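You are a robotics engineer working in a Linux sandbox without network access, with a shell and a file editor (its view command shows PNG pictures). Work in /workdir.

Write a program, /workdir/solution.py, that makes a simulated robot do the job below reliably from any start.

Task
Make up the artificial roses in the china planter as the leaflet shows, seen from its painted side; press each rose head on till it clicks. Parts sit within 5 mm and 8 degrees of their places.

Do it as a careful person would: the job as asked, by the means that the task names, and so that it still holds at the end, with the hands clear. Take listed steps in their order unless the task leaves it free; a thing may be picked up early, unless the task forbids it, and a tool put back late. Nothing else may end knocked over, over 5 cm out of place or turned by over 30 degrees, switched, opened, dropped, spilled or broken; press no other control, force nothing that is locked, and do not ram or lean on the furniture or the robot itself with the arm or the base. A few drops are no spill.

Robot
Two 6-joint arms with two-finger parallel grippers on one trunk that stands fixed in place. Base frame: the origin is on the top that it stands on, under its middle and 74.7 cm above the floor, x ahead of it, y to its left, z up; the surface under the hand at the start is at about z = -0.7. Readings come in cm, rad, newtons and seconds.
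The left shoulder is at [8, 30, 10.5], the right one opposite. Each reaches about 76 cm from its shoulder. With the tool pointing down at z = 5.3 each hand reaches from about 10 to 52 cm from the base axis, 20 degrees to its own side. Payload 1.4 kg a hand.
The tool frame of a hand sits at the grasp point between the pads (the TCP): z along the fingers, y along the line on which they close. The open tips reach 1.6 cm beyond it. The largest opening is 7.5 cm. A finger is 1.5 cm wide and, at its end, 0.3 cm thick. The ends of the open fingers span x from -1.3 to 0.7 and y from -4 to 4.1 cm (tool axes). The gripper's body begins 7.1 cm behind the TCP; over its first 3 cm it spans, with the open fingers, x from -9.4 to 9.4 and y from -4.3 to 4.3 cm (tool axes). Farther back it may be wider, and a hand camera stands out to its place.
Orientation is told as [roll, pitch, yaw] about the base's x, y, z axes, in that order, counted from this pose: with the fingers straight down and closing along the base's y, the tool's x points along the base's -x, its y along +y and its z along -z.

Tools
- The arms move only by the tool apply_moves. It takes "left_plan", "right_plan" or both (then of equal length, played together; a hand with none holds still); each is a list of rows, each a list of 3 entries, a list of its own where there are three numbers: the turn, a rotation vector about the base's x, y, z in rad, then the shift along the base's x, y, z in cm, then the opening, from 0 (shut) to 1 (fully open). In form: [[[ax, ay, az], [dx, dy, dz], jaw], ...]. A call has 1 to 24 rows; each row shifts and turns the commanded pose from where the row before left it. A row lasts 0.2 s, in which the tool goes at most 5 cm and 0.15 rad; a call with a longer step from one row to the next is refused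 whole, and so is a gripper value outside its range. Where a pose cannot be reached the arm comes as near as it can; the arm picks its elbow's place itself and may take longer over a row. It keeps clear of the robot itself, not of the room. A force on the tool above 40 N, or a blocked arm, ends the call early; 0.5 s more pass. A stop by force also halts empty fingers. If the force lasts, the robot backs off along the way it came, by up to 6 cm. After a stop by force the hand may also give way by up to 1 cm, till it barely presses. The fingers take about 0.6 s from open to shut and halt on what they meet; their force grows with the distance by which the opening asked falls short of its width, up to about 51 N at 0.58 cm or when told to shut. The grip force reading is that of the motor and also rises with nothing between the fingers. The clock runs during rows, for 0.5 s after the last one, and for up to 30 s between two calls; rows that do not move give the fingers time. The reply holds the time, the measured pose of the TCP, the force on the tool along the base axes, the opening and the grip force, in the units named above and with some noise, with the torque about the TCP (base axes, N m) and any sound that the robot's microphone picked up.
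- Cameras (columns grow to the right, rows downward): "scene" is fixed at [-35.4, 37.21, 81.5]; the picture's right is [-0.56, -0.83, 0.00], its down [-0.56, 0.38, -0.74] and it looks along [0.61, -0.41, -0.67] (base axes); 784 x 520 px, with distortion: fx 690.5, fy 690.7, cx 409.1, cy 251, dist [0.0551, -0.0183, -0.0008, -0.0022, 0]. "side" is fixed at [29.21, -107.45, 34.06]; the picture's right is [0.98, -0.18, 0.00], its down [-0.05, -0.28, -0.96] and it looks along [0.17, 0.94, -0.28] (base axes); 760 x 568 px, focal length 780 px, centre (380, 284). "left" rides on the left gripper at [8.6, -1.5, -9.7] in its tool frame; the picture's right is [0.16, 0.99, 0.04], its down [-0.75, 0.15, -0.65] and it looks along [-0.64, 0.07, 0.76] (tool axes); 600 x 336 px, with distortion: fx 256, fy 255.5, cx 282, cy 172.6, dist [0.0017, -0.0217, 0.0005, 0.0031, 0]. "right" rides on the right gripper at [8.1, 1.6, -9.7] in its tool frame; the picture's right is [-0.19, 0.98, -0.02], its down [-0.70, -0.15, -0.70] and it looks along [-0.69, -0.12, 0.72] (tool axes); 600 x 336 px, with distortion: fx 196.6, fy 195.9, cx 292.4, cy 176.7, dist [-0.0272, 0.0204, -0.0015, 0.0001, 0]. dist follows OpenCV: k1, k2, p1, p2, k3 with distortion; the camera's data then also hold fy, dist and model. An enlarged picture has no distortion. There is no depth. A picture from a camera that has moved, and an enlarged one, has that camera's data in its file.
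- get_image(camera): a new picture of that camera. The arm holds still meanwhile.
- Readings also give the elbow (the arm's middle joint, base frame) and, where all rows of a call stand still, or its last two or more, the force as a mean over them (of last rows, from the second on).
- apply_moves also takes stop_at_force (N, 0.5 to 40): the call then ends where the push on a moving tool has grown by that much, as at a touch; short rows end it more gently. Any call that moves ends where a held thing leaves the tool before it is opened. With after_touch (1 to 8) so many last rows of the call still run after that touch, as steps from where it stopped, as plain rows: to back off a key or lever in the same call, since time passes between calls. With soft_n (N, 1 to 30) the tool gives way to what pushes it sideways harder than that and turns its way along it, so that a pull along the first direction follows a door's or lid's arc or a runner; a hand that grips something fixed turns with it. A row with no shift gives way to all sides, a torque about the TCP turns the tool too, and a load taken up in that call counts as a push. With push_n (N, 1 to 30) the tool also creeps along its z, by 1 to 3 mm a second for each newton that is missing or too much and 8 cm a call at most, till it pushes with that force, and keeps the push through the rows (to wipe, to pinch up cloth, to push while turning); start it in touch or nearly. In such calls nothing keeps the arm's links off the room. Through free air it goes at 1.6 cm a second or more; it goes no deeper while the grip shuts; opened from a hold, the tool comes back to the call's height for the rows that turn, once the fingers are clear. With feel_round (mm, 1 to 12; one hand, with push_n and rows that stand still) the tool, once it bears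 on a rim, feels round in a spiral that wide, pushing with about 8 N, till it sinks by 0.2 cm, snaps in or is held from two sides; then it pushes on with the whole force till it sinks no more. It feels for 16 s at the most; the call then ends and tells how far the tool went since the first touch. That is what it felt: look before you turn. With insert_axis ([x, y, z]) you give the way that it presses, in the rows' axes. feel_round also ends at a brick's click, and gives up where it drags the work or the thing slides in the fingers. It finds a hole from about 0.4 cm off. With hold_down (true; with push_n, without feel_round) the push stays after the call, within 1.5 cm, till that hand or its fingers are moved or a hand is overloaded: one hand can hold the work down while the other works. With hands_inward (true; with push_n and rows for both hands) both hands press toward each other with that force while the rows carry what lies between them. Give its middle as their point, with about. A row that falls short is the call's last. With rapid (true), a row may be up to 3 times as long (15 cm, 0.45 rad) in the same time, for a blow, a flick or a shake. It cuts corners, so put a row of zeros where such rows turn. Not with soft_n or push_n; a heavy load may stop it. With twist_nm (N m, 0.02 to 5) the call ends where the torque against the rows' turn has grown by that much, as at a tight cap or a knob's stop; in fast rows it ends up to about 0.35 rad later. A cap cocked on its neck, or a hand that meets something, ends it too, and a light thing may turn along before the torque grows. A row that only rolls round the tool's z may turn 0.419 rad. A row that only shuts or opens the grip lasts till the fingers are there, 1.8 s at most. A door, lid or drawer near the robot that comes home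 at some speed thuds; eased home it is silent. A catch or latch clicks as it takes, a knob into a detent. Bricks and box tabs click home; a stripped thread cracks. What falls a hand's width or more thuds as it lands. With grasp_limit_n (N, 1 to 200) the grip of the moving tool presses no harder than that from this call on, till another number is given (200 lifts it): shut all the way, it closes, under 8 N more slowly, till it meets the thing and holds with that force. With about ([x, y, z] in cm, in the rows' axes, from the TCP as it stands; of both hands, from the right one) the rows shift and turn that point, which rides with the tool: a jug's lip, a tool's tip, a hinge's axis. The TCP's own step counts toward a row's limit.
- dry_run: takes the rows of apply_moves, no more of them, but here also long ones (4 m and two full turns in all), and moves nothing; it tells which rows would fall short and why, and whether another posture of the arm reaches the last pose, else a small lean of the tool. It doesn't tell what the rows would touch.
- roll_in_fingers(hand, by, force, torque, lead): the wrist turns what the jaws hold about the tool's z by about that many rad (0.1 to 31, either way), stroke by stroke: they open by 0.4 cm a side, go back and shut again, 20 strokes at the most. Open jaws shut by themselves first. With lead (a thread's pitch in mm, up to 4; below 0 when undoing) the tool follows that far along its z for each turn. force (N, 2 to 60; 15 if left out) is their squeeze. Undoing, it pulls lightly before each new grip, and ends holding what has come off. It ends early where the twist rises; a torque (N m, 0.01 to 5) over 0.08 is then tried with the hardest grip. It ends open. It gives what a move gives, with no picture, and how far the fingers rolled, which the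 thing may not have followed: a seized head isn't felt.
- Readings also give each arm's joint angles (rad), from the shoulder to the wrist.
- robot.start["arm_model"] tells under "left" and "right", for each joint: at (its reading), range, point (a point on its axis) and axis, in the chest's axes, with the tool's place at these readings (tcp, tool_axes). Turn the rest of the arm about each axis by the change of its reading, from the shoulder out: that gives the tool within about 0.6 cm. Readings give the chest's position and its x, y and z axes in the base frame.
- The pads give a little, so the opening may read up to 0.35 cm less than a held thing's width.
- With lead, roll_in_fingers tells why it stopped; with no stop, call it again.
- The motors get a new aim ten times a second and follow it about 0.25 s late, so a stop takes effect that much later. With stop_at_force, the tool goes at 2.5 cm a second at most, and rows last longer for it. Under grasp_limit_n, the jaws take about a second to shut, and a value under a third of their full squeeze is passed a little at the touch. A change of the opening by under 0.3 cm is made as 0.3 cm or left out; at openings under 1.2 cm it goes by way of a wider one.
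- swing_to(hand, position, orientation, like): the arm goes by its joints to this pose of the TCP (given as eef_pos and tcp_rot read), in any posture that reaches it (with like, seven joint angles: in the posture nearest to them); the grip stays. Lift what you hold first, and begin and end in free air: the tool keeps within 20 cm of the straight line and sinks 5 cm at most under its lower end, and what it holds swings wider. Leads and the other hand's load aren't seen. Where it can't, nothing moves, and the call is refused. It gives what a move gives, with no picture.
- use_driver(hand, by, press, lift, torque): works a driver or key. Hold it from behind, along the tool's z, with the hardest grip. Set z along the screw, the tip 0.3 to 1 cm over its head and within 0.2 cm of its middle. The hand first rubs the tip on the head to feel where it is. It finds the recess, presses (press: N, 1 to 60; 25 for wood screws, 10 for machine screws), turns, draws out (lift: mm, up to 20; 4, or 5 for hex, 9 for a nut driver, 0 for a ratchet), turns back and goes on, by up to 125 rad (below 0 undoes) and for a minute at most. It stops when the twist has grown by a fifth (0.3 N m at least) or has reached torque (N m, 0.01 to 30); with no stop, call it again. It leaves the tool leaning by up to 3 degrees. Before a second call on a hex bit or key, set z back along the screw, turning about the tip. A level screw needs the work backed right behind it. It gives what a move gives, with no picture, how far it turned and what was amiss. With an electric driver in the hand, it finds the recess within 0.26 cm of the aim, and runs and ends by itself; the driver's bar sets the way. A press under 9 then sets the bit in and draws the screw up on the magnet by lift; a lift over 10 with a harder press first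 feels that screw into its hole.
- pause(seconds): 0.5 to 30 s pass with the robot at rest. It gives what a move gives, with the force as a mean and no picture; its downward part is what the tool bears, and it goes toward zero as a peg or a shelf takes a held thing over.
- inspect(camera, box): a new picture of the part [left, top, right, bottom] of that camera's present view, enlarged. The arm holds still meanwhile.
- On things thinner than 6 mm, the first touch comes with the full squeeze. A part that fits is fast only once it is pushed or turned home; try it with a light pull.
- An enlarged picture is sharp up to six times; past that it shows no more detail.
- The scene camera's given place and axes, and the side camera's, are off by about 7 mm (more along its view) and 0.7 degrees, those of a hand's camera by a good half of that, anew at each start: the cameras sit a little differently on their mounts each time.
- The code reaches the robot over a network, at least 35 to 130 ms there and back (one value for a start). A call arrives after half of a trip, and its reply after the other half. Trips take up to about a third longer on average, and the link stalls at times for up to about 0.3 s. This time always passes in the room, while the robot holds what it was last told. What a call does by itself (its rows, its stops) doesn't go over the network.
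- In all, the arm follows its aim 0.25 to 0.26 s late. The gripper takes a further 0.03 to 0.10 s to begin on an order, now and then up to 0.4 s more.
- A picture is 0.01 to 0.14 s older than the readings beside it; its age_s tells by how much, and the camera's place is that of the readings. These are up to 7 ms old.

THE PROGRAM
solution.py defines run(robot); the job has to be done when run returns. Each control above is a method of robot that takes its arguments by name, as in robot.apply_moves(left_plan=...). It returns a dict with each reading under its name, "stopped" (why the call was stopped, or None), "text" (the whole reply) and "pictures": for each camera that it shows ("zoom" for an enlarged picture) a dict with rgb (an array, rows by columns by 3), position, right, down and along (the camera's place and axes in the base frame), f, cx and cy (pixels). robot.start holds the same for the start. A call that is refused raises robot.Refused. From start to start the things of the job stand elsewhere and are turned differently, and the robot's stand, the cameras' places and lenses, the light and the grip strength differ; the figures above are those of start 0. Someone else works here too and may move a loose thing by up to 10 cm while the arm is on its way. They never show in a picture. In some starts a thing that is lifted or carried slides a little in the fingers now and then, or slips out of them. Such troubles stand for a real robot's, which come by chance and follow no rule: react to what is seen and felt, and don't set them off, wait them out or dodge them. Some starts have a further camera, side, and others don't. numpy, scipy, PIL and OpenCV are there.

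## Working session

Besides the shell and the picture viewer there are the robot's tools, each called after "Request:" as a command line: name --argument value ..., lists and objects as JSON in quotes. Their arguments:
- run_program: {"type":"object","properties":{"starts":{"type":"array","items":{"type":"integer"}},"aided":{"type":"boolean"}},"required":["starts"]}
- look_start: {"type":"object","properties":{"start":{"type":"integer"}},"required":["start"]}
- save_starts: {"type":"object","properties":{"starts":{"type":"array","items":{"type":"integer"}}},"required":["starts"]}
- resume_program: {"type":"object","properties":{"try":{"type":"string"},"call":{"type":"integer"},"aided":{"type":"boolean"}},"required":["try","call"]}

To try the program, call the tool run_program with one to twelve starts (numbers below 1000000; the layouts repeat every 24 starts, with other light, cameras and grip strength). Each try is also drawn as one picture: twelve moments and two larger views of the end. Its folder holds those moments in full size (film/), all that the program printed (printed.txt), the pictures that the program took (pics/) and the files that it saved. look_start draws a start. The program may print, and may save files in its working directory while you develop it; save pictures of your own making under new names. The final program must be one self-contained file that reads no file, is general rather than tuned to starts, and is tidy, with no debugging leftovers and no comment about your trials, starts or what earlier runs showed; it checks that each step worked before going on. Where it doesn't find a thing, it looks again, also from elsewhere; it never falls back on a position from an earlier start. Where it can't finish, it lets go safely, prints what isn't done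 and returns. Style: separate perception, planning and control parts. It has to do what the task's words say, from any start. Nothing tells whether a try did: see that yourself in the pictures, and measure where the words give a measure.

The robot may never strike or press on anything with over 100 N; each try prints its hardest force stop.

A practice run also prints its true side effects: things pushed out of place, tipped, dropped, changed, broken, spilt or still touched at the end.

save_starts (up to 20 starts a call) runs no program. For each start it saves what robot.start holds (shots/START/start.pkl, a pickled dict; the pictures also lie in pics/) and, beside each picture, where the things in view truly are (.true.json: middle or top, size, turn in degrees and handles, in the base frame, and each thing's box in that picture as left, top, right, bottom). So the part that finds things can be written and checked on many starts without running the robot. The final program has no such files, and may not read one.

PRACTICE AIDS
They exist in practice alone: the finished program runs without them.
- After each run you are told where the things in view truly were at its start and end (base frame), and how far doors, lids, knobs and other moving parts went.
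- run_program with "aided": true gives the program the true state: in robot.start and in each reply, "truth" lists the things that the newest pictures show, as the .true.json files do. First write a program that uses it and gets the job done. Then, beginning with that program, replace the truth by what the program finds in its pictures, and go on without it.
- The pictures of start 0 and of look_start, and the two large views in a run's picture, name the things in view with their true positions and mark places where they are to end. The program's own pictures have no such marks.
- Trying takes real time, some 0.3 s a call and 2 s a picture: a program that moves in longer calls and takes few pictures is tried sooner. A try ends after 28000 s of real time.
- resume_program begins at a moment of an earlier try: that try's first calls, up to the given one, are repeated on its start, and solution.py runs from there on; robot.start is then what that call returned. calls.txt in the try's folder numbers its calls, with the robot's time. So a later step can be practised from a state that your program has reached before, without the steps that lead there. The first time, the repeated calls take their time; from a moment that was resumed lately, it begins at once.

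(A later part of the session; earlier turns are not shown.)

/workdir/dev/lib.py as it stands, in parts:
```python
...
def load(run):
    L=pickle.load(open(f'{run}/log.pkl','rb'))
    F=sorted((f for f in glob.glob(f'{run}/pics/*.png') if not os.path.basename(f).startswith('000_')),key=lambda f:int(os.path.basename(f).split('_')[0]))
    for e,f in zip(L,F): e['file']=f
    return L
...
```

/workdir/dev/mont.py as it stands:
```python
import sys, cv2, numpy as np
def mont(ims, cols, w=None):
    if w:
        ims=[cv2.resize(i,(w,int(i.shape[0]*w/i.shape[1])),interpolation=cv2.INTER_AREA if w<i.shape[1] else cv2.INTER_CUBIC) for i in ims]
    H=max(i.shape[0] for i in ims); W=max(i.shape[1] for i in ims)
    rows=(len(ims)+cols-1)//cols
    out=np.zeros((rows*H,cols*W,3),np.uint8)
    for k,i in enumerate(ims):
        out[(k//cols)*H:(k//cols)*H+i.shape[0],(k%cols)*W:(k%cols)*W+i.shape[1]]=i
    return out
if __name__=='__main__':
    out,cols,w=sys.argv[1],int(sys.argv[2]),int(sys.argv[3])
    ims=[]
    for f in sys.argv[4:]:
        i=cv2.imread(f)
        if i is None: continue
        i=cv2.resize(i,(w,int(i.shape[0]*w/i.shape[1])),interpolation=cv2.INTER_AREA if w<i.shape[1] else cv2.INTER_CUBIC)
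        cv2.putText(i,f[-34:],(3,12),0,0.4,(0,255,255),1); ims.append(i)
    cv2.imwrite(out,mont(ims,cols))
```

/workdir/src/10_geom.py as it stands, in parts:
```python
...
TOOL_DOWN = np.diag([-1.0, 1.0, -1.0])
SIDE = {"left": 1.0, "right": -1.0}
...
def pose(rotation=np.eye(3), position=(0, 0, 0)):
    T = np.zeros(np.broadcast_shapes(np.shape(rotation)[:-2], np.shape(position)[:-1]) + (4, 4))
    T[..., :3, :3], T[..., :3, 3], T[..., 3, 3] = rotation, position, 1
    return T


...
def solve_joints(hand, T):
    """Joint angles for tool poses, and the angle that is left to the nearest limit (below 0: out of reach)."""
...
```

```bash
cd /workdir && cat src/25_leaflet.py src/40_space.py
```

```text
# ---- The leaflet: sheet coordinates run from its top left corner, x to the right and y down ----

SHEET = np.array([43.7, 31.2])
SHEET_LEAN = math.radians(30)
SHEET_POINTS = grid(np.linspace(2, 41.7, 4), np.linspace(2, 29.2, 3), [0])
SHEET_INK = ((1.6, 0.7, 23.0, 2.65, 0.5), (1.6, 6.5, 14.3, 10.6, 0.35), (16.7, 5.9, 27.0, 9.2, 0.8),
             (32.4, 9.2, 39.2, 10.2, 0.35), (4.2, 18.2, 11.5, 19.2, 0.35), (6.2, 14.9, 9.8, 16.8, 0.3),
             (18.0, 18.1, 25.6, 19.1, 0.35), (32.4, 18.4, 39.2, 19.4, 0.35), (6.5, 24.6, 9.3, 26.5, 0.75),
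             (17.6, 26.6, 26.1, 27.9, 0.8), (17.3, 27.9, 26.5, 29.7, 0.35), (18.2, 22.7, 25.7, 26.6, 0.3),
             (29.7, 25.1, 42.0, 28.0, 0.65), (29.1, 21.6, 37.5, 22.5, 0.4), (1.2, 3.4, 1.8, 4.8, 0.5),
             (15.2, 3.4, 16.0, 4.8, 0.6), (29.1, 3.4, 29.9, 4.8, 0.6), (1.1, 12.6, 2.0, 14.0, 0.6),
             (15.2, 12.6, 16.0, 14.0, 0.6), (29.1, 12.6, 29.9, 14.0, 0.6), (1.1, 21.7, 1.9, 23.1, 0.5),
             (24.1, 12.6, 28.6, 13.8, 0.4), (38.1, 12.6, 42.5, 13.8, 0.4), (26.9, 3.8, 28.7, 4.4, 0.8))
SHEET_ROSES = grid(np.linspace(31.05, 40.6, 5), [26.55], [0])       # "from above", left to right
SHEET_DETAIL = 12                                                     # pixels a cm of a flattened sheet


def sheet_pose(centre, facing):
    """Pose of a sheet that is read by someone who looks toward the bearing facing."""
    R = rot_z(facing) @ rot_y(SHEET_LEAN) @ np.array([[0, 0, 1], [-1, 0, 0], [0, -1, 0]])
    return pose(R, centre - R @ np.r_[SHEET / 2, 0])


def sheet_to_picture(view, sheet):
    return view.matrix @ (inverse(view.camera) @ sheet)[:3][:, [0, 1, 3]]


def sheet_raster(detail, margin=0.0):
    """Takes the pixels of a flattened sheet to sheet coordinates."""
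    return np.array([[1 / detail, 0, -margin], [0, 1 / detail, -margin], [0, 0, 1]])


def flatten(image, homography, detail, margin=0.0):
    size = tuple(int(v) for v in (SHEET + 2 * margin) * detail)
    return cv2.warpPerspective(image, homography @ sheet_raster(detail, margin), size,
                               flags=cv2.WARP_INVERSE_MAP | cv2.INTER_LINEAR, borderMode=cv2.BORDER_REPLICATE)


def print_pattern(grey, fine, coarse):
    level = np.log(grey.astype(np.float32) + 40)
    return blur(level, fine) - blur(level, coarse)


def sheet_layout(detail):
    """A rough drawing of where the leaflet has ink."""
    drawing = np.full(((SHEET * 12).astype(int))[::-1], 200, np.float32)
    for left, top, right, bottom, ink in SHEET_INK:
        drawing[round(top * 12):round(bottom * 12), round(left * 12):round(right * 12)] = 200 * (1 - ink)
    return flatten(blur(drawing, 5 / detail), np.diag([12.0, 12.0, 1.0]), detail)


def search_sheet(view, sheets, margin):
    """Slides the leaflet's layout over each of some planes. Gives the best score and its homography."""
    detail, grey = 2.5, blur(view.rgb.mean(2), max(0.5, view.f / 330))
    layout, best = print_pattern(sheet_layout(detail), 1, 5)[2:-2, 2:-2], (0.0, None)
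    for sheet in sheets:
        homography = sheet_to_picture(view, sheet)
        flat = print_pattern(flatten(grey, homography, detail, margin), 1, 5)
        _, score, _, place = cv2.minMaxLoc(cv2.matchTemplate(flat, layout, cv2.TM_CCOEFF_NORMED))
        shift = (np.array(place) - 2) / detail - margin
        if score > best[0]:
            best = score, homography @ np.array([[1, 0, shift[0]], [0, 1, shift[1]], [0, 0, 1]])
    return best


def align_sheet(view, homography, model):
    """Bends a homography till the picture matches a model of the sheet, drawn at 4 pixels a cm."""
    grey, margin = blur(view.rgb.mean(2), max(0.5, view.f / 500)), 4.0
    for fine in (3.0, 1.2):
        flat = print_pattern(flatten(grey, homography, 4, margin), fine, 8)
        warp = np.float32([[1, 0, 4 * margin + 3], [0, 1, 4 * margin + 3], [0, 0, 1]])
        try:
            score, warp = cv2.findTransformECC(print_pattern(model, fine, 8)[3:-3, 3:-3], flat, warp,
                                               cv2.MOTION_HOMOGRAPHY, (3, 40, 1e-4), None, 1)
        except cv2.error:
            return 0.0, homography
        homography = homography @ sheet_raster(4, margin) @ warp @ np.linalg.inv(sheet_raster(4, -0.75))
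    return score, homography


def match_sheet(view, homography, reference):
    """Pairs of sheet coordinates and pixels, from patches of a flattened reference picture."""
    half, slack = 11, 5
    wanted = print_pattern(reference, 1.0, 5)
    corners = cv2.goodFeaturesToTrack(blur(reference, 1.3), 150, 0.03, 15, blockSize=9)[:, 0].astype(int)
    corners = corners[((corners >= half + slack) & (corners < np.array(wanted.shape[::-1]) - half - slack)).all(1)]
    for _ in range(2):
        flat, pairs = print_pattern(flatten(view.rgb.mean(2), homography, SHEET_DETAIL), 1.0, 5), []
        for x, y in corners:
            wide = half + slack
            score = cv2.matchTemplate(flat[y - wide:y + wide + 1, x - wide:x + wide + 1],
                                      wanted[y - half:y + half + 1, x - half:x + half + 1], cv2.TM_CCOEFF_NORMED)
            j, i = np.unravel_index(score.argmax(), score.shape)
            if score[j, i] > 0.88 and min(i, j) > 0 and max(i, j) < 2 * slack:
                pairs.append([[x, y], [x + i - slack + peak_offset(*score[j, i - 1:i + 2]),
                                       y + j - slack + peak_offset(*score[j - 1:j + 2, i])]])
        if len(pairs) < 20:
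            return None
        places, found = np.swapaxes(np.array(pairs, float) / SHEET_DETAIL, 0, 1)
        pixels = cv2.perspectiveTransform(found[None], homography)[0]
        homography, agree = cv2.findHomography(places, pixels, cv2.RANSAC, 0.8)
        if homography is None or agree.sum() < 18:
            return None
    return places[agree[:, 0] > 0], pixels[agree[:, 0] > 0]


def sheet_in_camera(view, places, pixels):
    """The sheet's pose in the camera's frame, and what is left of the pixels' errors."""
    points = np.c_[places, np.zeros(len(places))]
    _, turn, shift = cv2.solvePnP(points, np.ascontiguousarray(pixels), view.matrix, None)
    errors = cv2.projectPoints(points, turn, shift, view.matrix, None)[0][:, 0] - pixels
    return pose(rot_exp(turn.ravel()), shift.ravel()), errors.ravel()


def sheet_from_homography(view, homography):
    places = np.ascontiguousarray(SHEET_POINTS[:, :2])
    return view.camera @ sheet_in_camera(view, places, cv2.perspectiveTransform(places[None], homography)[0])[0]


def true_sheet_poses(sightings):
    """Poses of the sheet in each camera, once the reference picture's own skew is taken out."""
    def solved(skew):
        warp = np.array([[1 + skew[0], skew[1], 0], [skew[1], 1 - skew[0], 0], [skew[2] / 50, skew[3] / 50, 1]])
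        return [sheet_in_camera(view, cv2.perspectiveTransform(places[None] - SHEET / 2, warp)[0] + SHEET / 2, pixels)
                for view, places, pixels in sightings]

    skew = gauss_newton(lambda x: np.concatenate([errors for _, errors in solved(x)]), 4, step=1e-3)
    return [seen for seen, _ in solved(skew)]


def gauss_newton(residuals, count, rounds=3, step=1e-5):
    x = np.zeros(count)
    for _ in range(rounds):
        now = residuals(x)
        slopes = np.array([(residuals(x + step * d) - now) / step for d in np.eye(count)]).T
        x = x - np.linalg.lstsq(slopes, now, rcond=None)[0]
    return x


def calibrate(postures, seen, mounts, sheet):
    """Fits each arm's joint offsets, camera mount and base play, and the sheet's pose and size.

    postures holds (hand, motor angles with sag, play) and seen the sheet's pose in that hand's camera.
    """
    spread = np.r_[[0.1] * 3, [8.0] * 3, 0.1, np.tile(np.r_[[0.03] * 6, [0.007] * 3, [0.4] * 3, 0.001], 2)]
    hands, angles, play = (np.array(column) for column in zip(*postures))
    middle = np.r_[SHEET / 2, 0]

    def unpack(x):
        return {hand: (own[:6], mounts[hand] @ small_pose(own[6:12]), JOINT_PLAY + np.r_[own[12], np.zeros(5)])
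                for hand, own in zip(SIDE, x[7:].reshape(2, -1))}

    def errors(x):
        measured, rows = np.array(seen), np.zeros((len(seen), 6))
        measured[:, :3, 3] *= 1 + x[6]
        for hand, (offsets, mount, backlash) in unpack(x).items():
            own = hands == hand
            cameras = forward(hand, angles[own] + offsets - backlash * play[own]) @ mount
            miss = inverse(sheet @ small_pose(x[:6])) @ cameras @ measured[own]
            rows[own] = np.c_[rot_log(miss[:, :3, :3]) / 0.002, (apply(miss, middle) - middle) / 0.08]
        return rows

    weights = np.ones((len(seen), 1))
    for _ in range(2):
        x = gauss_newton(lambda x: np.r_[(weights * errors(x)).ravel(), x / spread], len(spread))
        misfit = np.sqrt((errors(x) ** 2).mean(1, keepdims=True))
        weights = 1 / np.maximum(misfit / 1.5, 1)
    return unpack(x), sheet @ small_pose(x[:6]), 1 + x[6], float(np.median(misfit))


def leaflet_solids(sheet, size, margin):
    """The leaflet with its stand, and the wall behind it."""
    half = SHEET / 2 * size
    wall = pose(position=(apply(sheet, grid([0, 2 * half[0]], [0], [0]))[:, 0].max() + 22, 0, 0))
    return [(sheet @ pose(position=(*half, 12)), (*half, 12), margin), (wall, (20, 200, 200), 0.0)]


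# =============================================================================================
# Planning
# =============================================================================================

FINGER_COUNT = 2 * len(FINGER_BALLS)
LINK_COUNT = len(UPPER_ARM_BALLS) + len(FOREARM_BALLS)
JOINT_LEVER = np.array([45.0, 40.0, 35.0, 25.0, 20.0, 14.0])     # cm that the hand travels for a rad
TRAVEL_MARGIN = 2.5


class Space:
    """The room that one arm has: solids, a floor, the rest of the robot, and what the hand carries."""

    def __init__(self, arm, solids, floor, others, opening, load=None):
        self.hand, self.mount, self.floor, self.others = arm.hand, arm.mount, floor, others
        self.opening, self.load = opening, np.zeros((0, 4)) if load is None else load
        frames = inverse(np.array([place for place, _, _ in solids]))
        self.axes = np.float32(frames[:, :3, :3].transpose(2, 1, 0).reshape(3, -1))
        self.origins = np.float32(frames[:, :3, 3].T.ravel())
        self.halves = np.float32([half for _, half, _ in solids]).T.ravel()
        self.radii = np.float32([radius for _, _, radius in solids])

    def distance(self, points):
        """Distance from points to the nearest solid."""
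        beyond = np.abs(np.float32(points.reshape(-1, 3)) @ self.axes + self.origins) - self.halves
        beyond = np.maximum(beyond, 0).reshape(len(beyond), 3, -1) ** 2
        return (np.sqrt(beyond[:, 0] + beyond[:, 1] + beyond[:, 2]) - self.radii).min(1).reshape(points.shape[:-1])

    def gaps(self, q):
        """For each posture: the gap round the arm, that under its fingers, and that round its load."""
        centres, radii = arm_balls(self.hand, q, self.opening, self.mount)
        gap, height = self.distance(centres) - radii, centres[..., 2] - radii - self.floor
        height[:, :len(UPPER_ARM_BALLS)] = np.inf
        gap = np.minimum(gap, self.robot_gap(centres, radii, LINK_COUNT))
        arm = np.minimum(gap.min(1), height[:, :-FINGER_COUNT].min(1))
        load = np.full(len(q), np.inf)
        if len(self.load):
            points, radii = apply(forward(self.hand, q), self.load[:, :3]), self.load[:, 3]
            both = np.concatenate([centres[:, :LINK_COUNT], points], 1)
            own = self.robot_gap(both, np.r_[np.zeros(LINK_COUNT), radii], LINK_COUNT)[:, LINK_COUNT:]
            load = np.minimum(np.minimum(self.distance(points), points[..., 2] - self.floor) - radii, own).min(1)
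        return arm, height[:, -FINGER_COUNT:].min(1), load

    def robot_gap(self, centres, radii, first):
        """Gap to the mast and the other arm and, from ball number first on, to this arm's foot and upper arm."""
        gap = length(centres[..., :2]) - np.where(centres[..., 2] < 9 + radii, 5.0, 2.5)
        if len(self.others):
            apart = cdist(centres.reshape(-1, 3), self.others[:, :3]) - self.others[:, 3] - 1.0
            gap = np.minimum(gap, apart.min(1).reshape(gap.shape))
        hand = centres[:, first:]
        foot = length(np.maximum(np.abs(hand - arm_foot(self.hand) * [1, 1, 0]) - [2.2, 9.0, 3.5], 0)) - 3.0
        shoulder, bone = centres[:, :1], centres[:, len(UPPER_ARM_BALLS) - 1, None] - centres[:, :1]
        along = np.clip(((hand - shoulder) * bone).sum(-1, keepdims=True) / UPPER_ARM ** 2, 0, 1)
        gap[:, first:] = np.minimum(gap[:, first:], np.minimum(foot, length(hand - shoulder - along * bone) - 4.6))
        return gap - radii

    def clearance(self, q):
        return np.min(self.gaps(np.atleast_2d(q)), axis=0)

    def sees(self, eye, points, spare):
        """Whether the lines from the eye to the points pass all solids and the other arm."""
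        steps = np.linspace(0.02, 0.97, 60)[:, None, None]
        clear = self.distance(points + steps * (eye - points)).min(0) > spare
        if len(self.others):
            clear &= first_hit(eye, unit(points - eye), self.others) > length(points - eye) - 0.5
        return clear


def travel(a, b):
    return length((a - b) * JOINT_LEVER)


def plan_path(space, start, goal):
    """Joint waypoints from start to goal that keep clear, or None. The margin tapers off at tight ends."""
    ends = np.array([start, goal])
    tools, tight = forward(space.hand, ends), np.minimum(space.clearance(ends), TRAVEL_MARGIN)

    def fits(q):
        away = np.stack([travel(q, start), travel(q, goal)], 1)
        needed = np.minimum((tight - 0.25 + 0.13 * np.maximum(away - 2, 0)).min(1), TRAVEL_MARGIN)
        return space.clearance(q) >= needed

    def passes(a, b):
        q = np.linspace(a, b, 3 + int(travel(a, b) / 1.5))
        return fits(q[2::5]).all() and fits(q).all()

    if passes(start, goal):
        return [goal]
    nodes, verdicts = ends, {}
    for count in (12, 40, 120):
        shifts = RANDOM.normal([0, 0, 7], [5, 5, 5], (count, 2, 3)) * RANDOM.uniform(0.3, 1.5, (count, 2, 1))
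        raised = solve_joints(space.hand, shifted(tools, shifts))[0].reshape(-1, 6)
        between = start + RANDOM.uniform(-0.1, 1.1, (2 * count, 1)) * (goal - start)
        between += RANDOM.normal([0, -0.45, 0, 0, 0, 0], [0.15, 0.35, 0.3, 0.3, 0.2, 0.2], between.shape)
        fresh = np.clip(np.vstack([raised, between]), JOINT_LOW + 0.1, JOINT_HIGH - 0.06)
        fresh = fresh[np.abs(solve_joints(space.hand, forward(space.hand, fresh))[0] - fresh).max(1) < 1e-3]
        nodes = np.vstack([nodes, fresh[fits(fresh)]])
        costs = travel(nodes[:, None], nodes[None]) + 10.0
        for (i, j), good in verdicts.items():
            costs[i, j] = costs[j, i] = costs[i, j] * good
        for _ in range(150):
            before, route = dijkstra(costs, indices=0, return_predecessors=True)[1], [1]
            if before[1] < 0:
                break
            while route[0] != 0:
                route.insert(0, before[route[0]])
            for i, j in zip(route, route[1:]):
                if (i, j) not in verdicts:
                    verdicts[i, j] = passes(nodes[i], nodes[j])
                if not verdicts[i, j]:
                    costs[i, j] = costs[j, i] = 0
                    break
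            else:
                return list(nodes[route[1:]])
    return None


def postures_facing(arm, eyes, points, opening, share=1.0, sway=0.45):
    """Random postures with the camera at the eyes and the points in its picture, clear of the fingers."""
    toward = points.mean(0) - eyes
    count, axis = len(eyes), arm.mount[:3, 2]
    tilt = np.arctan2(length(toward[:, :2]), -toward[:, 2]) - math.atan2(-axis[0], axis[2])
    R = tool_rotation(bearing(toward) + RANDOM.normal(0, sway, count), tilt + RANDOM.uniform(-0.25, 0.6, count))
    R = R @ rot_z(RANDOM.normal(0, 0.6 * sway, count))
    tools = pose(R, eyes - R @ arm.mount[:3, 3])
    q, room = solve_joints(arm.hand, tools)
    kept = np.flatnonzero((room > 0.08) & (length(wrist_centre(tools)[:, :2] - arm_foot(arm.hand)[:2]) > 9))
    local = apply(inverse(tools[kept]), points).reshape(-1, 3)
    lens = View(arm.lens, arm.mount, None, PALM_BALLS, finger_wedges(np.eye(4), opening))
    kept = kept[lens.shows(local, 12).reshape(len(kept), len(points)).mean(1) >= share]
    return kept, q[kept]


def plan_calibration(space, arm, sheet, count):
    """Postures that show the leaflet and tell the most about the arm's errors, in a short tour."""
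    points = apply(sheet, SHEET_POINTS)
    eyes = RANDOM.uniform([5, -15, space.floor + 3], [45, 50, 60], (6000, 3)) * [1, SIDE[arm.hand], 1]
    eyes = eyes[angle_between(points.mean(0) - eyes, sheet[:3, 2]) < 0.95]
    q = postures_facing(arm, eyes, points, space.opening, 0.75, 0.8)[1][:600]
    q = q[space.clearance(q) > TRAVEL_MARGIN]
    effects = []
    for posture in q:
        links = link_poses(arm.hand, posture)
        camera = links[-1] @ arm.mount
        R, lever = camera[:3, :3], points.mean(0) - camera[:3, 3]
        mount = np.block([[np.cross(R.T, lever).T * 0.007, R * 0.4], [R * 0.007, np.zeros((3, 3))]])
        effect = np.c_[jacobian(links, points.mean(0)) * 0.03, mount, np.diag([1, 1, 1, 0.02, 0.02, 0.02])]
        effects.append(effect / np.repeat([0.08, 0.002], 3)[:, None])
    effects, known, chosen = np.array(effects), np.eye(18), []
    for _ in range(min(count, len(q))):
        gain = np.linalg.slogdet(np.eye(6) + effects @ np.linalg.inv(known) @ effects.transpose(0, 2, 1))[1]
        gain[chosen] = -1
        chosen.append(int(gain.argmax()))
        known = known + effects[chosen[-1]].T @ effects[chosen[-1]]
    return tour(arm.joints, q[chosen])


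def tour(start, postures):
    left, order = list(postures), [start]
    while left:
        order.append(left.pop(int(np.argmin(travel(np.array(left), order[-1])))))
    return order[1:]


def plan_survey(spaces, arms, cells, count):
    """High postures for both arms from which every cell is seen well, from several sides."""
    options = []
    for arm, space in zip(arms, spaces):
        q = RANDOM.uniform([-1.9, -1.0, 0.6, 0.2, -0.7, -1.9], [1.9, 0.7, 2.0, 1.45, 0.7, 1.9], (900, 6))
        tools = forward(arm.hand, q)
        cameras = tools @ arm.mount
        good = ((cameras[:, 2, 2] < -0.3) & (cameras[:, 2, 3] < space.floor + 20) & (length(tools[:, :2, 3]) < 56)
                & (length(wrist_centre(tools)[:, :2] - arm_foot(arm.hand)[:2]) > 10)
                & (np.abs(solve_joints(arm.hand, tools)[0] - q).max(1) < 1e-3))
        good[good] = space.clearance(q[good]) > TRAVEL_MARGIN
        for posture, tool, camera in zip(q[good], tools[good], cameras[good]):
            palm = np.c_[apply(tool, PALM_BALLS[:, :3]), PALM_BALLS[:, 3]]
            view = View(arm.lens, camera, None, np.vstack([STAND_BALLS, palm]), finger_wedges(tool, space.opening))
            rays = cells - view.eye
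            worth = view.shows(cells, 10) * np.clip(1.6 - length(rays) / 55, 0, 1)
            options.append((arm, posture, worth, unit(rays)))
    covered, chosen = np.zeros(len(cells)), []
    novelty = np.array([worth for _, _, worth, _ in options])
    for _ in range(count):
        best = int((np.exp(-covered) - np.exp(-covered - novelty)).sum(1).argmax())
        covered, chosen = covered + novelty[best], chosen + [options[best]]
        for row, (_, _, _, rays) in zip(novelty, options):
            row *= np.where(options[best][2] > 0.2, np.clip(length(rays - options[best][3]) / 0.4, 0.2, 1), 1)
    return [tour(arm.joints, [posture for owner, posture, _, _ in chosen if owner is arm]) for arm in arms]
```

```bash
cd /workdir && cat src/60_arm.py src/65_station.py dev/hook.py dev/L.py dev/b.sh exp/s1.py exp/s2.py dev/fit2.py
```

```text
# =============================================================================================
# Control
# =============================================================================================

FRICTION_BAND = np.array([5.0, 11.0, 12.0, 12.5, 10.0, 5.5]) / 1000   # a joint trails its aim by this
JOINT_STIFFNESS = np.array([80.0, 80.0, 80.0, 10.0, 10.0, 10.0])      # N m per rad
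AIM_TRIES = grid(*[np.linspace(-1, 1, 9)] * 3)
AIM_SCATTER = grid(*[(-0.05, 0.05)] * 3)


class Arm:
    """Moves one arm in calibrated coordinates, allowing for its friction, play and sag."""

    def __init__(self, robot, hand):
        self.robot, self.hand = robot, hand
        self.offsets, self.backlash, self.play = np.zeros(6), JOINT_PLAY, np.zeros(6)
        self.band = np.array([-FRICTION_BAND, FRICTION_BAND])
        self.jaw, self.read, self.heard = 1.0, None, ""
        self.take_reading(robot.start)
        self.aim = forward(hand, self.read)
        self.lens = robot.start["pictures"][hand]
        camera = pose(np.c_[self.lens["right"], self.lens["down"], self.lens["along"]], self.lens["position"])
        self.mount = inverse(self.aim) @ pose(rot_exp(rot_log(camera[:3, :3])), camera[:3, 3])

    def take_reading(self, reply):
        rotation = Rotation.from_euler("xyz", reply[self.hand + "_tcp_rot"]).as_matrix() @ TOOL_DOWN
        q = solve_joints(self.hand, pose(rotation, reply[self.hand + "_eef_pos"]))[0]
        a, side = reply[self.hand + "_joint angles"], SIDE[self.hand]
        coarse = np.array([-side * a[0], a[1], a[3], a[4], -side * (a[5] - math.pi / 2), -side * a[6]])
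        q = q if np.abs(q - coarse).max() < 0.05 else coarse
        if self.read is not None:
            self.play = np.clip(self.play + (q - self.read) / np.maximum(self.backlash, 1e-5), -1, 1)
        self.read = q
        self.width = float(reply[self.hand + "_gripper_width"])
        self.force = np.array(reply[self.hand + "_wrist_force"], float)

    @property
    def joints(self):
        return self.read + self.offsets + sag(self.hand, self.read) - self.backlash * self.play

    @property
    def pose(self):
        return forward(self.hand, self.joints)

    def balls(self):
        return np.column_stack(arm_balls(self.hand, self.joints, self.width, self.mount))

    def motor_angles(self, q):
        return q - self.offsets - sag(self.hand, q)

    def lead(self):
        """How far each joint's aim lies ahead of its reading."""
        return solve_joints(self.hand, self.aim)[0] - self.read

    def send(self, aims, **options):
        """Plays a list of aims for the tool, one row each."""
        for first in range(0, len(aims), 24):
            rows, aim = [], self.aim
            for T in aims[first:first + 24]:
                turn = np.round(rot_log(T[:3, :3] @ aim[:3, :3].T), 3)
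                shift = np.round(T[:3, 3] - aim[:3, 3], 2)
                aim = pose(rot_exp(turn) @ aim[:3, :3], aim[:3, 3] + shift)
                rows.append([turn.tolist(), shift.tolist(), self.jaw])
            try:
                reply = self.robot.apply_moves(**{self.hand + "_plan": rows}, **options)
            except self.robot.Refused as refusal:
                raise Trouble(f"a move of the {self.hand} arm was refused: {refusal}") from refusal
            self.aim = aim
            self.take_reading(reply)
            self.heard += " " + str(reply.get("heard", ""))
            if reply["stopped"] or any("out of reach" in key for key in reply):
                self.aim = forward(self.hand, self.read)
                raise Trouble(f"the {self.hand} arm stopped short: {reply['stopped'] or 'out of reach'}")

    def rows_along(self, corners, speed):
        """Aims for a run through motor angles that eases in and out."""
        fine = np.vstack([np.linspace(a, b, 3 + int(np.abs(b - a).max() / 0.05))[:-1]
                          for a, b in zip(corners, corners[1:])] + [corners[-1]])
        change = np.diff(forward(self.hand, fine), axis=0)
        effort = np.max([length(change[:, :3, 3]) / 4.4, np.abs(np.diff(fine, axis=0)).max(1) / 0.2,
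                         np.linalg.norm(change[:, :3, :3], axis=(1, 2)) / math.sqrt(2) / 0.135], axis=0)
        along = np.r_[0, np.cumsum(effort + 1e-6)] / speed
        pace = np.r_[0.5, np.ones(math.ceil(along[-1]) - 1), 0.5]
        marks = np.cumsum(pace) / pace.sum() * along[-1]
        rows = np.array([np.interp(marks, along, fine[:, j]) for j in range(6)]).T
        return list(forward(self.hand, np.clip(rows, JOINT_LOW + 0.012, JOINT_HIGH - 0.012)))

    def follow(self, path, speed=1.0, smooth=False):
        """Runs through joint-space waypoints, resting at each unless they lie on a smooth line."""
        corners = [solve_joints(self.hand, self.aim)[0]] + [self.motor_angles(q) for q in path]
        aims = []
        for run in [corners] if smooth else zip(corners, corners[1:]):
            aims += self.rows_along(run, speed)
            aims.append(aims[-1])
        self.band += 0.3 * (np.array([-FRICTION_BAND, FRICTION_BAND]) - self.band)
        self.send(aims)

    def glide(self, target, speed=0.3):
        """Moves the tool to a pose on a straight line, each joint's aim leading by its friction."""
        start = self.pose
        shares = np.linspace(0, 1, 5)[:, None]
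        turn = rot_log(target[:3, :3] @ start[:3, :3].T)
        line = pose(rot_exp(shares * turn) @ start[:3, :3], start[:3, 3] + shares * (target[:3, 3] - start[:3, 3]))
        q, room = solve_joints(self.hand, line)
        if room[1:].min() < -0.05:
            raise Trouble(f"a straight move of the {self.hand} arm is out of reach")
        steps = np.diff(q, axis=0)
        self.follow(np.vstack([q[0] + 0.1 * steps[0], q[1:]])
                    + 0.8 * FRICTION_BAND * np.tanh(np.vstack([steps[0], steps]) / 0.002), speed, smooth=True)

    def slide(self, shift, pace=1.0):
        """Shifts the aim along a straight line, pace cm a row."""
        count = max(1, math.ceil(length(shift) / pace))
        self.send([shifted(self.aim, shift * (k + 1) / count) for k in range(count)])

    def nudge(self, shift, point=(0, 0, 0), weights=(1, 1, 0.5), pace=0.6):
        """Shifts a point of the tool, picking the aim that gets it there through the joints' friction."""
        links = link_poses(self.hand, self.read)
        response = jacobian(links, apply(links[-1], point))[:3]
        to_joints = np.linalg.inv(jacobian(links, links[-1][:3, 3]))[:, :3]
        lead, before, best = self.lead(), self.read, np.array(shift, float)
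        for reach in (1.2, 0.35, 0.1, 0.03):
            tries = best + reach * AIM_TRIES
            leads = lead + (tries[:, None] + AIM_SCATTER) @ to_joints.T
            steps = leads - np.clip(leads, *self.band)
            slack = np.clip(steps, -self.backlash * (1 + self.play), self.backlash * (1 - self.play))
            misses = ((steps - slack) @ response.T - shift) * weights
            cost = (misses ** 2).sum(2).mean(1) + 1e-5 * (((leads - steps) / FRICTION_BAND) ** 2).sum(2).mean(1)
            best = tries[np.argmin(cost)]
        self.slide(best, pace)
        lead, step = self.lead(), self.read - before
        for row, sign in enumerate((-1, 1)):
            at_edge = (sign * step > 0.002 + 2 * self.backlash) | (sign * lead > sign * self.band[row])
            limits = np.sort([sign * 0.1 * FRICTION_BAND, sign * 2.2 * FRICTION_BAND], axis=0)
            self.band[row] = np.clip(self.band[row] + 0.5 * at_edge * (lead - self.band[row]), *limits)

    def settle(self, target, point=(0, 0, 0), across=0.05, height=0.12, tries=6):
        """Brings a point of the tool to a place, within the given errors if it can."""
        for attempt in range(tries):
            miss = target - apply(self.pose, point)
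            if length(miss[:2]) < across * (1 + 0.1 * attempt) and abs(miss[2]) < height:
                return True
            if attempt and length(self.force) > 9:
                break
            self.nudge(miss, point, (1, 1, min(1.0, 1.3 * across / height)))
        return False

    def set_opening(self, width, force=None, rows=3):
        self.jaw = float(np.clip(width / FULL_OPENING, 0, 1))
        self.send([self.aim] * rows, **({"grasp_limit_n": float(force)} if force else {}))

    def photograph(self, points=None, margin=0.0):
        """An undistorted picture from the hand's camera, enlarged round the points if some are given."""
        lens = View(self.lens, self.pose @ self.mount)
        low, high = np.zeros(2), lens.size
        if points is not None:
            pixels = np.clip(lens.project(points), 0, lens.size)
            span = (np.ptp(pixels, axis=0) + 2 * margin * lens.pixels_per_cm(points.mean(0))) / lens.size
            span = np.clip(span.max(), 1 / 6, 1) * lens.size
            low = np.clip((pixels.min(0) + pixels.max(0) - span) / 2, 0, lens.size - span)
            high = low + span
        return self.robot.inspect(camera=self.hand, box=[round(v) for v in (*low, *high)])["pictures"]["zoom"]


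TALLEST_THING = 20.5
WORK_AREA = np.array([[-8.0, -76.0], [80.0, 74.0]])


class Station:
    """Both arms and what is known of the table: moves safely, and looks."""

    def __init__(self, robot):
        self.robot = robot
        self.arms = [Arm(robot, hand) for hand in SIDE]
        self.fixtures = [(pose(position=(80, 0, 0)), (30, 60, 29), 0.0)]
        self.floor, self.parts = TALLEST_THING, []

    def other(self, arm):
        return self.arms[self.arms[0] is arm]

    def space(self, arm, opening=None, without=(), load=None, alone=False):
        solids = self.fixtures + [solid for part in self.parts if part not in without for solid in part.solids()]
        others = np.zeros((0, 4)) if alone else self.other(arm).balls()
        return Space(arm, solids, self.floor, others, arm.width if opening is None else opening, load)

    def view(self, arm, points=None, margin=0.0):
        balls = np.vstack([STAND_BALLS] + [each.balls()[:-FINGER_COUNT] for each in self.arms])
        wedges = [wedge for each in self.arms for wedge in finger_wedges(each.pose, each.width)]
        return View(arm.photograph(points, margin), arm.pose @ arm.mount, arm.hand, balls, wedges)

    def move(self, arm, q, speed=1.0, **how):
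        path = plan_path(self.space(arm, **how), arm.joints, q)
        if path is None:
            raise Trouble(f"no free way for the {arm.hand} arm")
        arm.follow(path, speed)

    def rise(self):
        """Lifts both hands straight up over everything, leaning them no more than the reach demands."""
        for arm in self.arms:
            start, path = arm.pose, []
            axis = np.cross(unit(start[:3, 3] - arm_foot(arm.hand)), UP)
            leans = rot_exp(np.linspace(0, 1, 21)[:, None] * unit(axis)) @ start[:3, :3]
            for height in np.linspace(start[2, 3] + 1, self.floor + 5, 8):
                q, room = solve_joints(arm.hand, pose(leans, np.r_[start[:2, 3], height]))
                path.append(q[np.argmax(np.minimum(room, 0.05))])
            arm.follow(path, 0.7, smooth=True)
            arm.jaw = 0.0

    def find_leaflet(self):
        """The sheet's rough pose, and a flattened picture of it."""
        planes = [sheet_pose(np.array([x, y, 13.0]), facing)
                  for x, y, facing in grid(np.arange(54, 92, 3.5), [-18, 0, 18], np.arange(-0.8, 0.81, 0.16))]
        for out, turn in ((16, 0.3), (20, 0.0), (24, 0.6)):
            found = []
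            for arm in self.arms:
                side = SIDE[arm.hand]
                self.move(arm, solve_joints(arm.hand, pose(tool_rotation(-side * turn, 0.8), (40, side * out, 28)))[0])
                view = self.view(arm)
                score, homography = search_sheet(view, planes, 14.0)
                if score > 0.25:
                    sheet = sheet_from_homography(view, homography)
                    view = self.view(arm, apply(sheet, SHEET_POINTS), 5.0)
                    found.append((*align_sheet(view, sheet_to_picture(view, sheet), sheet_layout(4)), view))
            score, homography, view = max(found, key=lambda item: item[0], default=(0, None, None))
            if score > 0.55:
                sheet = sheet_from_homography(view, homography)
                flat = flatten(view.rgb, sheet_to_picture(view, sheet), SHEET_DETAIL)
                return sheet, flat
        raise Trouble("the leaflet was not found")

    def calibrate_on_leaflet(self):
        """Finds the arms' errors from views of the leaflet. Gives the flattened pictures that each hand took."""
        sheet, reference = self.find_leaflet()
        reference = reference.mean(2)
        model = flatten(blur(reference, 1.3), np.linalg.inv(sheet_raster(SHEET_DETAIL)), 4)
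        self.fixtures = leaflet_solids(sheet, 1.0, 5.0)
        sightings, postures, flats = [], [], {hand: [] for hand in SIDE}
        planes = [sheet @ pose(position=(0, 0, depth)) for depth in (-6, -3, 0, 3, 6)]
        for arm in self.arms * 3:
            if len(flats[arm.hand]) >= 7:
                continue
            for q in plan_calibration(self.space(arm), arm, sheet, 9 - len(flats[arm.hand])):
                try:
                    self.move(arm, q)
                except Trouble:
                    continue
                view = self.view(arm, apply(sheet, SHEET_POINTS), 3.0)
                homography = align_sheet(view, search_sheet(view, planes, 8.0)[1], model)[1]
                pairs = match_sheet(view, homography, reference)
                if pairs is not None:
                    sightings.append((view, *pairs))
                    postures.append((arm.hand, arm.read + sag(arm.hand, arm.read), arm.play))
                    flats[arm.hand].append(flatten(view.rgb, cv2.findHomography(*pairs)[0], SHEET_DETAIL))
            self.park(arm)
        if min(map(len, flats.values())) < 4:
            raise Trouble("the leaflet could not be seen well enough")
        mounts = {arm.hand: arm.mount for arm in self.arms}
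        errors, sheet, size, misfit = calibrate(postures, true_sheet_poses(sightings), mounts, sheet)
        for arm in self.arms:
            arm.offsets, arm.mount, arm.backlash = errors[arm.hand]
            note("calibrated", arm.hand, len(flats[arm.hand]), arm.offsets * 1000, arm.backlash[0] * 1000, arm.mount[:3, 3] - mounts[arm.hand][:3, 3])
        note("sheet", apply(sheet, np.r_[SHEET / 2, 0] * size), size * SHEET[0], misfit)
        self.fixtures = leaflet_solids(sheet, size, 0.6)
        self.sheet = sheet, size
        return flats

    def park(self, arm):
        self.move(arm, np.array([0.25 * SIDE[arm.hand], -0.55, 1.45, 1.4, 0, 0]))

    def overview(self, count=12):
        """Pictures of the whole table from high up."""
        cells = grid(*[np.arange(low + 4, high, 6.0) for low, high in WORK_AREA.T], [2.0])
        for arm in self.arms:
            arm.jaw = 0.0
            self.park(arm)
        spaces, views = [self.space(arm, 0.0) for arm in self.arms], []
        for space in spaces:
            space.floor = TALLEST_THING
        for arm, postures in zip(self.arms, plan_survey(spaces, self.arms, cells, count)):
            for q in postures:
                try:
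                    self.move(arm, q)
                except Trouble:
                    continue
                views.append(self.view(arm))
            self.park(arm)
        return views


import pickle, time
np.set_printoptions(precision=2, suppress=True, linewidth=220)
_T0 = time.time()
def note(*a):
    print(f"[{time.time()-_T0:.0f}|{time.process_time():.0f}]", *[round(float(v), 2) if isinstance(v, (float, np.floating)) else v for v in a], file=open("notes.txt", "a"))
def pack(v):
    d = dict(v.__dict__); d["rgb"] = cv2.imencode(".png", d["rgb"])[1]; return d
import sys,pickle,json,glob,os,time
sys.path.insert(0,'/workdir/dev'); os.chdir('/workdir')
from mont import mont
for _f in sorted(glob.glob('/workdir/src/*.py')): exec(compile(open(_f).read(),_f,'exec'))
np.set_printoptions(precision=2,suppress=True,linewidth=220)
def note(*a): print(*[round(float(v),2) if isinstance(v,(float,np.floating)) else v for v in a])
def unpack(d):
    v=View.__new__(View); v.__dict__.update(d); v.rgb=cv2.imdecode(d['rgb'],1); return v
def loadlog(run):
    D=pickle.load(open(f'runs/{run}/log.pkl','rb')); D['views']=[unpack(d) for d in D['views']]; return D
def save(ims,cols,f='/tmp/m.png'): cv2.imwrite(f,mont([np.ascontiguousarray(i[...,::-1]) for i in ims],cols))
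def truth(s):
    th={}
    for f in glob.glob(f'shots/{s}/pics/*.true.json'):
        for t in json.load(open(f))['things']: th[(t['name'],tuple(t['centre']))]=t
    return list(th.values())
#!/bin/sh
cd /workdir; python3 dev/build.py src/*.py dev/hook.py "$@" && python3 -m py_compile solution.py
def run(robot):
    st=Station(robot); st.rise(); note('risen'); flats=st.calibrate_on_leaflet(); views=st.overview(); note('surveyed',len(views))
    pickle.dump(dict(views=[pack(v) for v in views],flats={h:np.median(f,0).astype(np.uint8) for h,f in flats.items()},sheet=st.sheet,arms={a.hand:(a.offsets,a.mount,a.backlash,{k:v for k,v in a.lens.items()}) for a in st.arms}),open('log.pkl','wb'))
def run(robot):
    st=Station(robot); st.rise()
    sheet,reference=st.find_leaflet(); reference=reference.mean(2)
    model = flatten(blur(reference, 1.3), np.linalg.inv(sheet_raster(SHEET_DETAIL)), 4)
    st.fixtures = leaflet_solids(sheet, 1.0, 5.0); S=[];P=[]
    planes = [sheet @ pose(position=(0, 0, depth)) for depth in (-6, -3, 0, 3, 6)]
    for arm in st.arms: st.park(arm)
    T={(t['name'],tuple(t['centre'])):t for c in ('side','scene') for t in robot.get_image(camera=c)['truth']}
    for phase in (0,1):
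      if phase:
        st.floor=8; st.fixtures+=[(pose(position=t['centre']),(0,0,t['size'][2]/2),3.) for t in T.values() if 'flower stem' in t['name']]
      for arm in st.arms:
        for q in plan_calibration(st.space(arm), arm, sheet, 14):
            try: st.move(arm, q)
            except Trouble as e: note(e); continue
            view = st.view(arm, apply(sheet, SHEET_POINTS), 3.0)
            pairs = match_sheet(view, align_sheet(view, search_sheet(view, planes, 8.0)[1], model)[1], reference)
            if pairs is not None: S.append((view,*pairs)); P.append((arm.hand,arm.read,arm.play,phase))
        st.park(arm)
    pickle.dump(dict(P=P,seen=true_sheet_poses(S),sheet=sheet,mounts={a.hand:a.mount for a in st.arms},start={k:v for k,v in robot.start.items() if k!='pictures'},T=list(T.values())),open('log.pkl','wb'))
exec(open('dev/L.py').read())
N={'off':[.06]*6,'he':[.007]*3+[.4]*3,'bl':[.001],'bt':[2.]*3,'br':[.05]*3,'tr':[.06]*3,'wr':[.06]*3,'sag':[1.]*6,'geo':([.01]*3+[.5]*3)*6,'tt':[2.]*3}
def fit(D,terms,show=False,use=None):
    hands=np.array([p[0] for p in D['P']]); Q=np.array([p[1] for p in D['P']]); PL=np.array([p[2] for p in D['P']]); SG=np.array([sag(p[0],p[1]) for p in D['P']])
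    idx={};n=7;sig=[.1]*3+[8.]*3+[.1]
    for h in SIDE:
        for t in terms: idx[h,t]=slice(n,n+len(N[t])); n+=len(N[t]); sig+=N[t]
    mid=np.r_[SHEET/2,0]
    def err(x):
        M=np.array(D['seen']); M[:,:3,3]*=1+x[6]; R=np.zeros((len(M),6))
        for h in SIDE:
            g=lambda t:x[idx[h,t]] if (h,t) in idx else np.zeros(len(N[t])); o=hands==h
            q=Q[o]+g('off')+SG[o]*(1+g('sag'))-PL[o]*(JOINT_PLAY+np.r_[g('bl'),np.zeros(5)])
            if 'geo' in terms:
                Ls=link_poses(h,q); G=g('geo').reshape(6,6); T=Ls[0]
                for k in range(6): T=T@small_pose(G[k])@inverse(Ls[k])@Ls[k+1]
            else: T=forward(h,q)
            T=shifted(turned(T,rot_exp(g('br')),arm_foot(h)),g('bt')); T=pose(rot_exp(g('wr'))@T[:,:3,:3]@rot_exp(g('tr')),T[:,:3,3])@pose(position=g('tt'))
            m=inverse(D['sheet']@small_pose(x[:6]))@T@D['mounts'][h]@small_pose(g('he'))@M[o]
            R[o]=np.c_[rot_log(m[:,:3,:3])/.002,(apply(m,mid)-mid)/.08]
        return R
    u=np.ones(len(Q),bool) if use is None else use
    x=gauss_newton(lambda x:np.r_[err(x)[u].ravel(),x/np.array(sig)],n)
    print(terms,round(float(np.sqrt((err(x)**2).mean())),2),'sheet',apply(D['sheet']@small_pose(x[:6]),mid*(1+x[6])),round(43.7*(1+x[6]),2))
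    if show:
        for k,s in idx.items():
            if k[1] not in('geo','bl'): print('   ',k,x[s]*np.where(np.array(N[k[1]])<.1,1000,1))
    return x,idx
if __name__=='__main__':
  for s in (5,13,8):
    D=pickle.load(open(f'runs/025_start{s}/log.pkl','rb')); print(s,len(D['P']),[(t['centre'],t['size'],t['yaw']) for t in D['T'] if 'leaflet' in t['name']])
    for t in ([],['bt'],['tr'],['wr'],['tt'],['bt','br','tr','wr','tt','sag']): fit(D,['off','he','bl']+t)
```

```bash
cd /workdir && cat > /tmp/a.py <<'E'
exec(open('dev/L.py').read())
for s in (0,5,13,8):
    S=pickle.load(open(f'shots/{s}/start.pkl','rb'))
    print(s,{k:v for k,v in S.items() if k not in('pictures','text','arm_model')})
    if s in(0,5):
        for h in ('left',):
            print(json.dumps(S['arm_model'][h]))
    for h in SIDE:
        R=Rotation.from_euler("xyz", S[h + "_tcp_rot"]).as_matrix() @ TOOL_DOWN
        print(h,solve_joints(h,pose(R,S[h+'_eef_pos']))[0]*1000)
E
python3 /tmp/a.py
```

```text
0 {'stopped': None, 'clock': 0.0, 'left_eef_pos': [39.73, 29.47, 11.48], 'left_tcp_rot': [-0.011, 0.012, 0.002], 'left_wrist_force': [-0.1, -0.3, -0.4], 'left_moment': [0.03, -0.02, 0.03], 'left_gripper_width': 7.49, 'left_finger_force': 0.0, 'left_joint angles': [0.009, 0.438, 0.0, 1.33, 1.384, 1.559, 0.01], 'left_elbow': [19.2, 29.9, 34.4], 'right_eef_pos': [39.8, -29.47, 12.01], 'right_tcp_rot': [0.012, 0.024, -0.004], 'right_wrist_force': [-0.6, 0.2, -0.1], 'right_moment': [0.02, 0.0, 0.0], 'right_gripper_width': 7.49, 'right_finger_force': 0.0, 'right_joint angles': [0.009, 0.456, 0.0, 1.288, 1.422, 1.559, 0.012], 'right_elbow': [19.6, -29.88, 34.22], 'chest position': [0.0, 0.01, 10.5], 'chest axes': [[1.0, 0.0, 0.0], [0.0, 1.0, 0.0], [0.0, 0.0, 1.0]]}
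{"at": [0.00873, 0.4386, 0.0, 1.33081, 1.38405, 1.55928, 0.01047], "range": [[-2.58309, 3.01942], [-1.53589, 2.05949], [0.0, 0.0], [0.03491, 3.05433], [-1.53589, 1.53589], [0.03491, 3.10669], [-2.05949, 2.05949]], "point": [[6.0, 30.0, -4.09], [8.0, 29.98, 0.0], [8.0, 29.98, 0.0], [19.21, 29.88, 23.91], [44.41, 29.66, 24.95], [48.27, 29.63, 17.51], [44.28, 29.62, 14.03]], "axis": [[0.0, 0.0, -1.0], [0.0088, 1.0, 0.0], [0.0, 0.0, 0.0], [0.0088, 1.0, 0.0], [0.0088, 1.0, 0.0], [0.9999, -0.0088, -0.0117], [0.0118, 0.0114, 0.9999]], "slides": [false, false, false, false, false, false, false], "tcp": [39.73, 29.47, 0.98], "tool_axes": [[-0.9999, -0.0017, 0.0118], [-0.0019, 0.9999, -0.0113], [-0.0118, -0.0114, -0.9999]]}
left [  -8.81  438.86 1330.46 1384.15   11.13  -10.81]
right [   8.06  455.39 1287.7  1422.36  -12.29   12.06]
5 {'stopped': None, 'clock': 0.0, 'left_eef_pos': [39.81, 29.47, 11.76], 'left_tcp_rot': [-0.009, 0.007, 0.004], 'left_wrist_force': [-0.6, 0.1, 0.0], 'left_moment': [-0.01, 0.01, -0.01], 'left_gripper_width': 7.5, 'left_finger_force': 0.0, 'left_joint angles': [0.009, 0.438, 0.0, 1.319, 1.391, 1.562, 0.012], 'left_elbow': [19.21, 29.91, 34.42], 'right_eef_pos': [39.84, -29.51, 12.57], 'right_tcp_rot': [0.009, 0.032, -0.003], 'right_wrist_force': [1.5, -0.1, 1.4], 'right_moment': [0.01, 0.03, -0.01], 'right_gripper_width': 7.5, 'right_finger_force': 0.0, 'right_joint angles': [0.009, 0.468, 0.0, 1.25, 1.457, 1.562, 0.012], 'right_elbow': [19.9, -29.89, 34.1], 'chest position': [0.0, -0.01, 10.49], 'chest axes': [[1.0, 0.0, 0.0], [0.0, 1.0, 0.0], [0.0, 0.0, 1.0]]}
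{"at": [0.00925, 0.43755, 0.0, 1.31877, 1.3912, 1.56172, 0.01257], "range": [[-2.58309, 3.01942], [-1.53589, 2.05949], [0.0, 0.0], [0.03491, 3.05433], [-1.53589, 1.53589], [0.03491, 3.10669], [-2.05949, 2.05949]], "point": [[6.0, 30.0, -4.09], [8.0, 29.98, 0.0], [8.0, 29.98, 0.0], [19.18, 29.87, 23.92], [44.37, 29.64, 25.29], [48.28, 29.61, 17.87], [44.3, 29.61, 14.36]], "axis": [[0.0, 0.0, -1.0], [0.0093, 1.0, 0.0], [0.0, 0.0, 0.0], [0.0093, 1.0, 0.0], [0.0093, 1.0, 0.0], [0.9999, -0.0093, -0.006], [0.0061, 0.0091, 0.9999]], "slides": [false, false, false, false, false, false, false], "tcp": [39.82, 29.48, 1.29], "tool_axes": [[-1.0, -0.0033, 0.0062], [-0.0034, 1.0, -0.0091], [-0.0061, -0.0091, -0.9999]]}
left [  -9.45  437.77 1319.99 1390.71    9.09  -13.45]
right [   8.39  467.52 1249.22 1456.75   -9.36   11.39]
13 {'stopped': None, 'clock': 0.0, 'left_eef_pos': [16.18, 53.82, 12.67], 'left_tcp_rot': [-0.005, -0.007, 0.0], 'left_wrist_force': [-0.1, -0.3, 0.0], 'left_moment': [0.01, 0.03, 0.0], 'left_gripper_width': 7.51, 'left_finger_force': 0.2, 'left_joint angles': [-1.026, 0.026, 0.0, 1.791, 1.325, 1.562, -1.026], 'left_elbow': [7.39, 32.3, 36.9], 'right_eef_pos': [39.39, -29.44, 11.96], 'right_tcp_rot': [0.011, 0.023, -0.001], 'right_wrist_force': [-0.6, -0.4, 0.1], 'right_moment': [0.01, -0.06, -0.01], 'right_gripper_width': 7.51, 'right_finger_force': 0.0, 'right_joint angles': [0.009, 0.438, 0.0, 1.314, 1.412, 1.56, 0.012], 'right_elbow': [19.2, -29.89, 34.39], 'chest position': [-0.01, 0.0, 10.5], 'chest axes': [[1.0, 0.0, 0.0], [0.0, 1.0, 0.0], [0.0, 0.0, 1.0]]}
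left [1026.65   27.26 1790.29 1324.7     8.58 1026.67]
right [   9.75  436.53 1316.87 1411.07  -11.25   10.74]
8 {'stopped': None, 'clock': 0.0, 'left_eef_pos': [20.54, 52.26, 12.17], 'left_tcp_rot': [0.011, 0.002, 0.009], 'left_wrist_force': [0.7, 0.3, 0.6], 'left_moment': [0.02, 0.03, -0.01], 'left_gripper_width': 7.5, 'left_finger_force': 0.0, 'left_joint angles': [-0.862, 0.07, 0.0, 1.766, 1.299, 1.58, -0.853], 'left_elbow': [8.51, 32.9, 36.8], 'right_eef_pos': [39.82, -29.42, 12.13], 'right_tcp_rot': [0.012, 0.023, -0.003], 'right_wrist_force': [-0.4, -0.1, 0.1], 'right_moment': [0.01, -0.02, 0.01], 'right_gripper_width': 7.5, 'right_finger_force': 0.2, 'right_joint angles': [0.009, 0.456, 0.0, 1.283, 1.426, 1.559, 0.012], 'right_elbow': [19.61, -29.9, 34.18], 'chest position': [-0.01, -0.01, 10.49], 'chest axes': [[1.0, 0.0, 0.0], [0.0, 1.0, 0.0], [0.0, 0.0, 1.0]]}
left [ 861.71   71.01 1765.71 1297.91   -8.74  852.75]
right [   9.48  455.64 1282.37 1426.43  -12.29   12.48]
```

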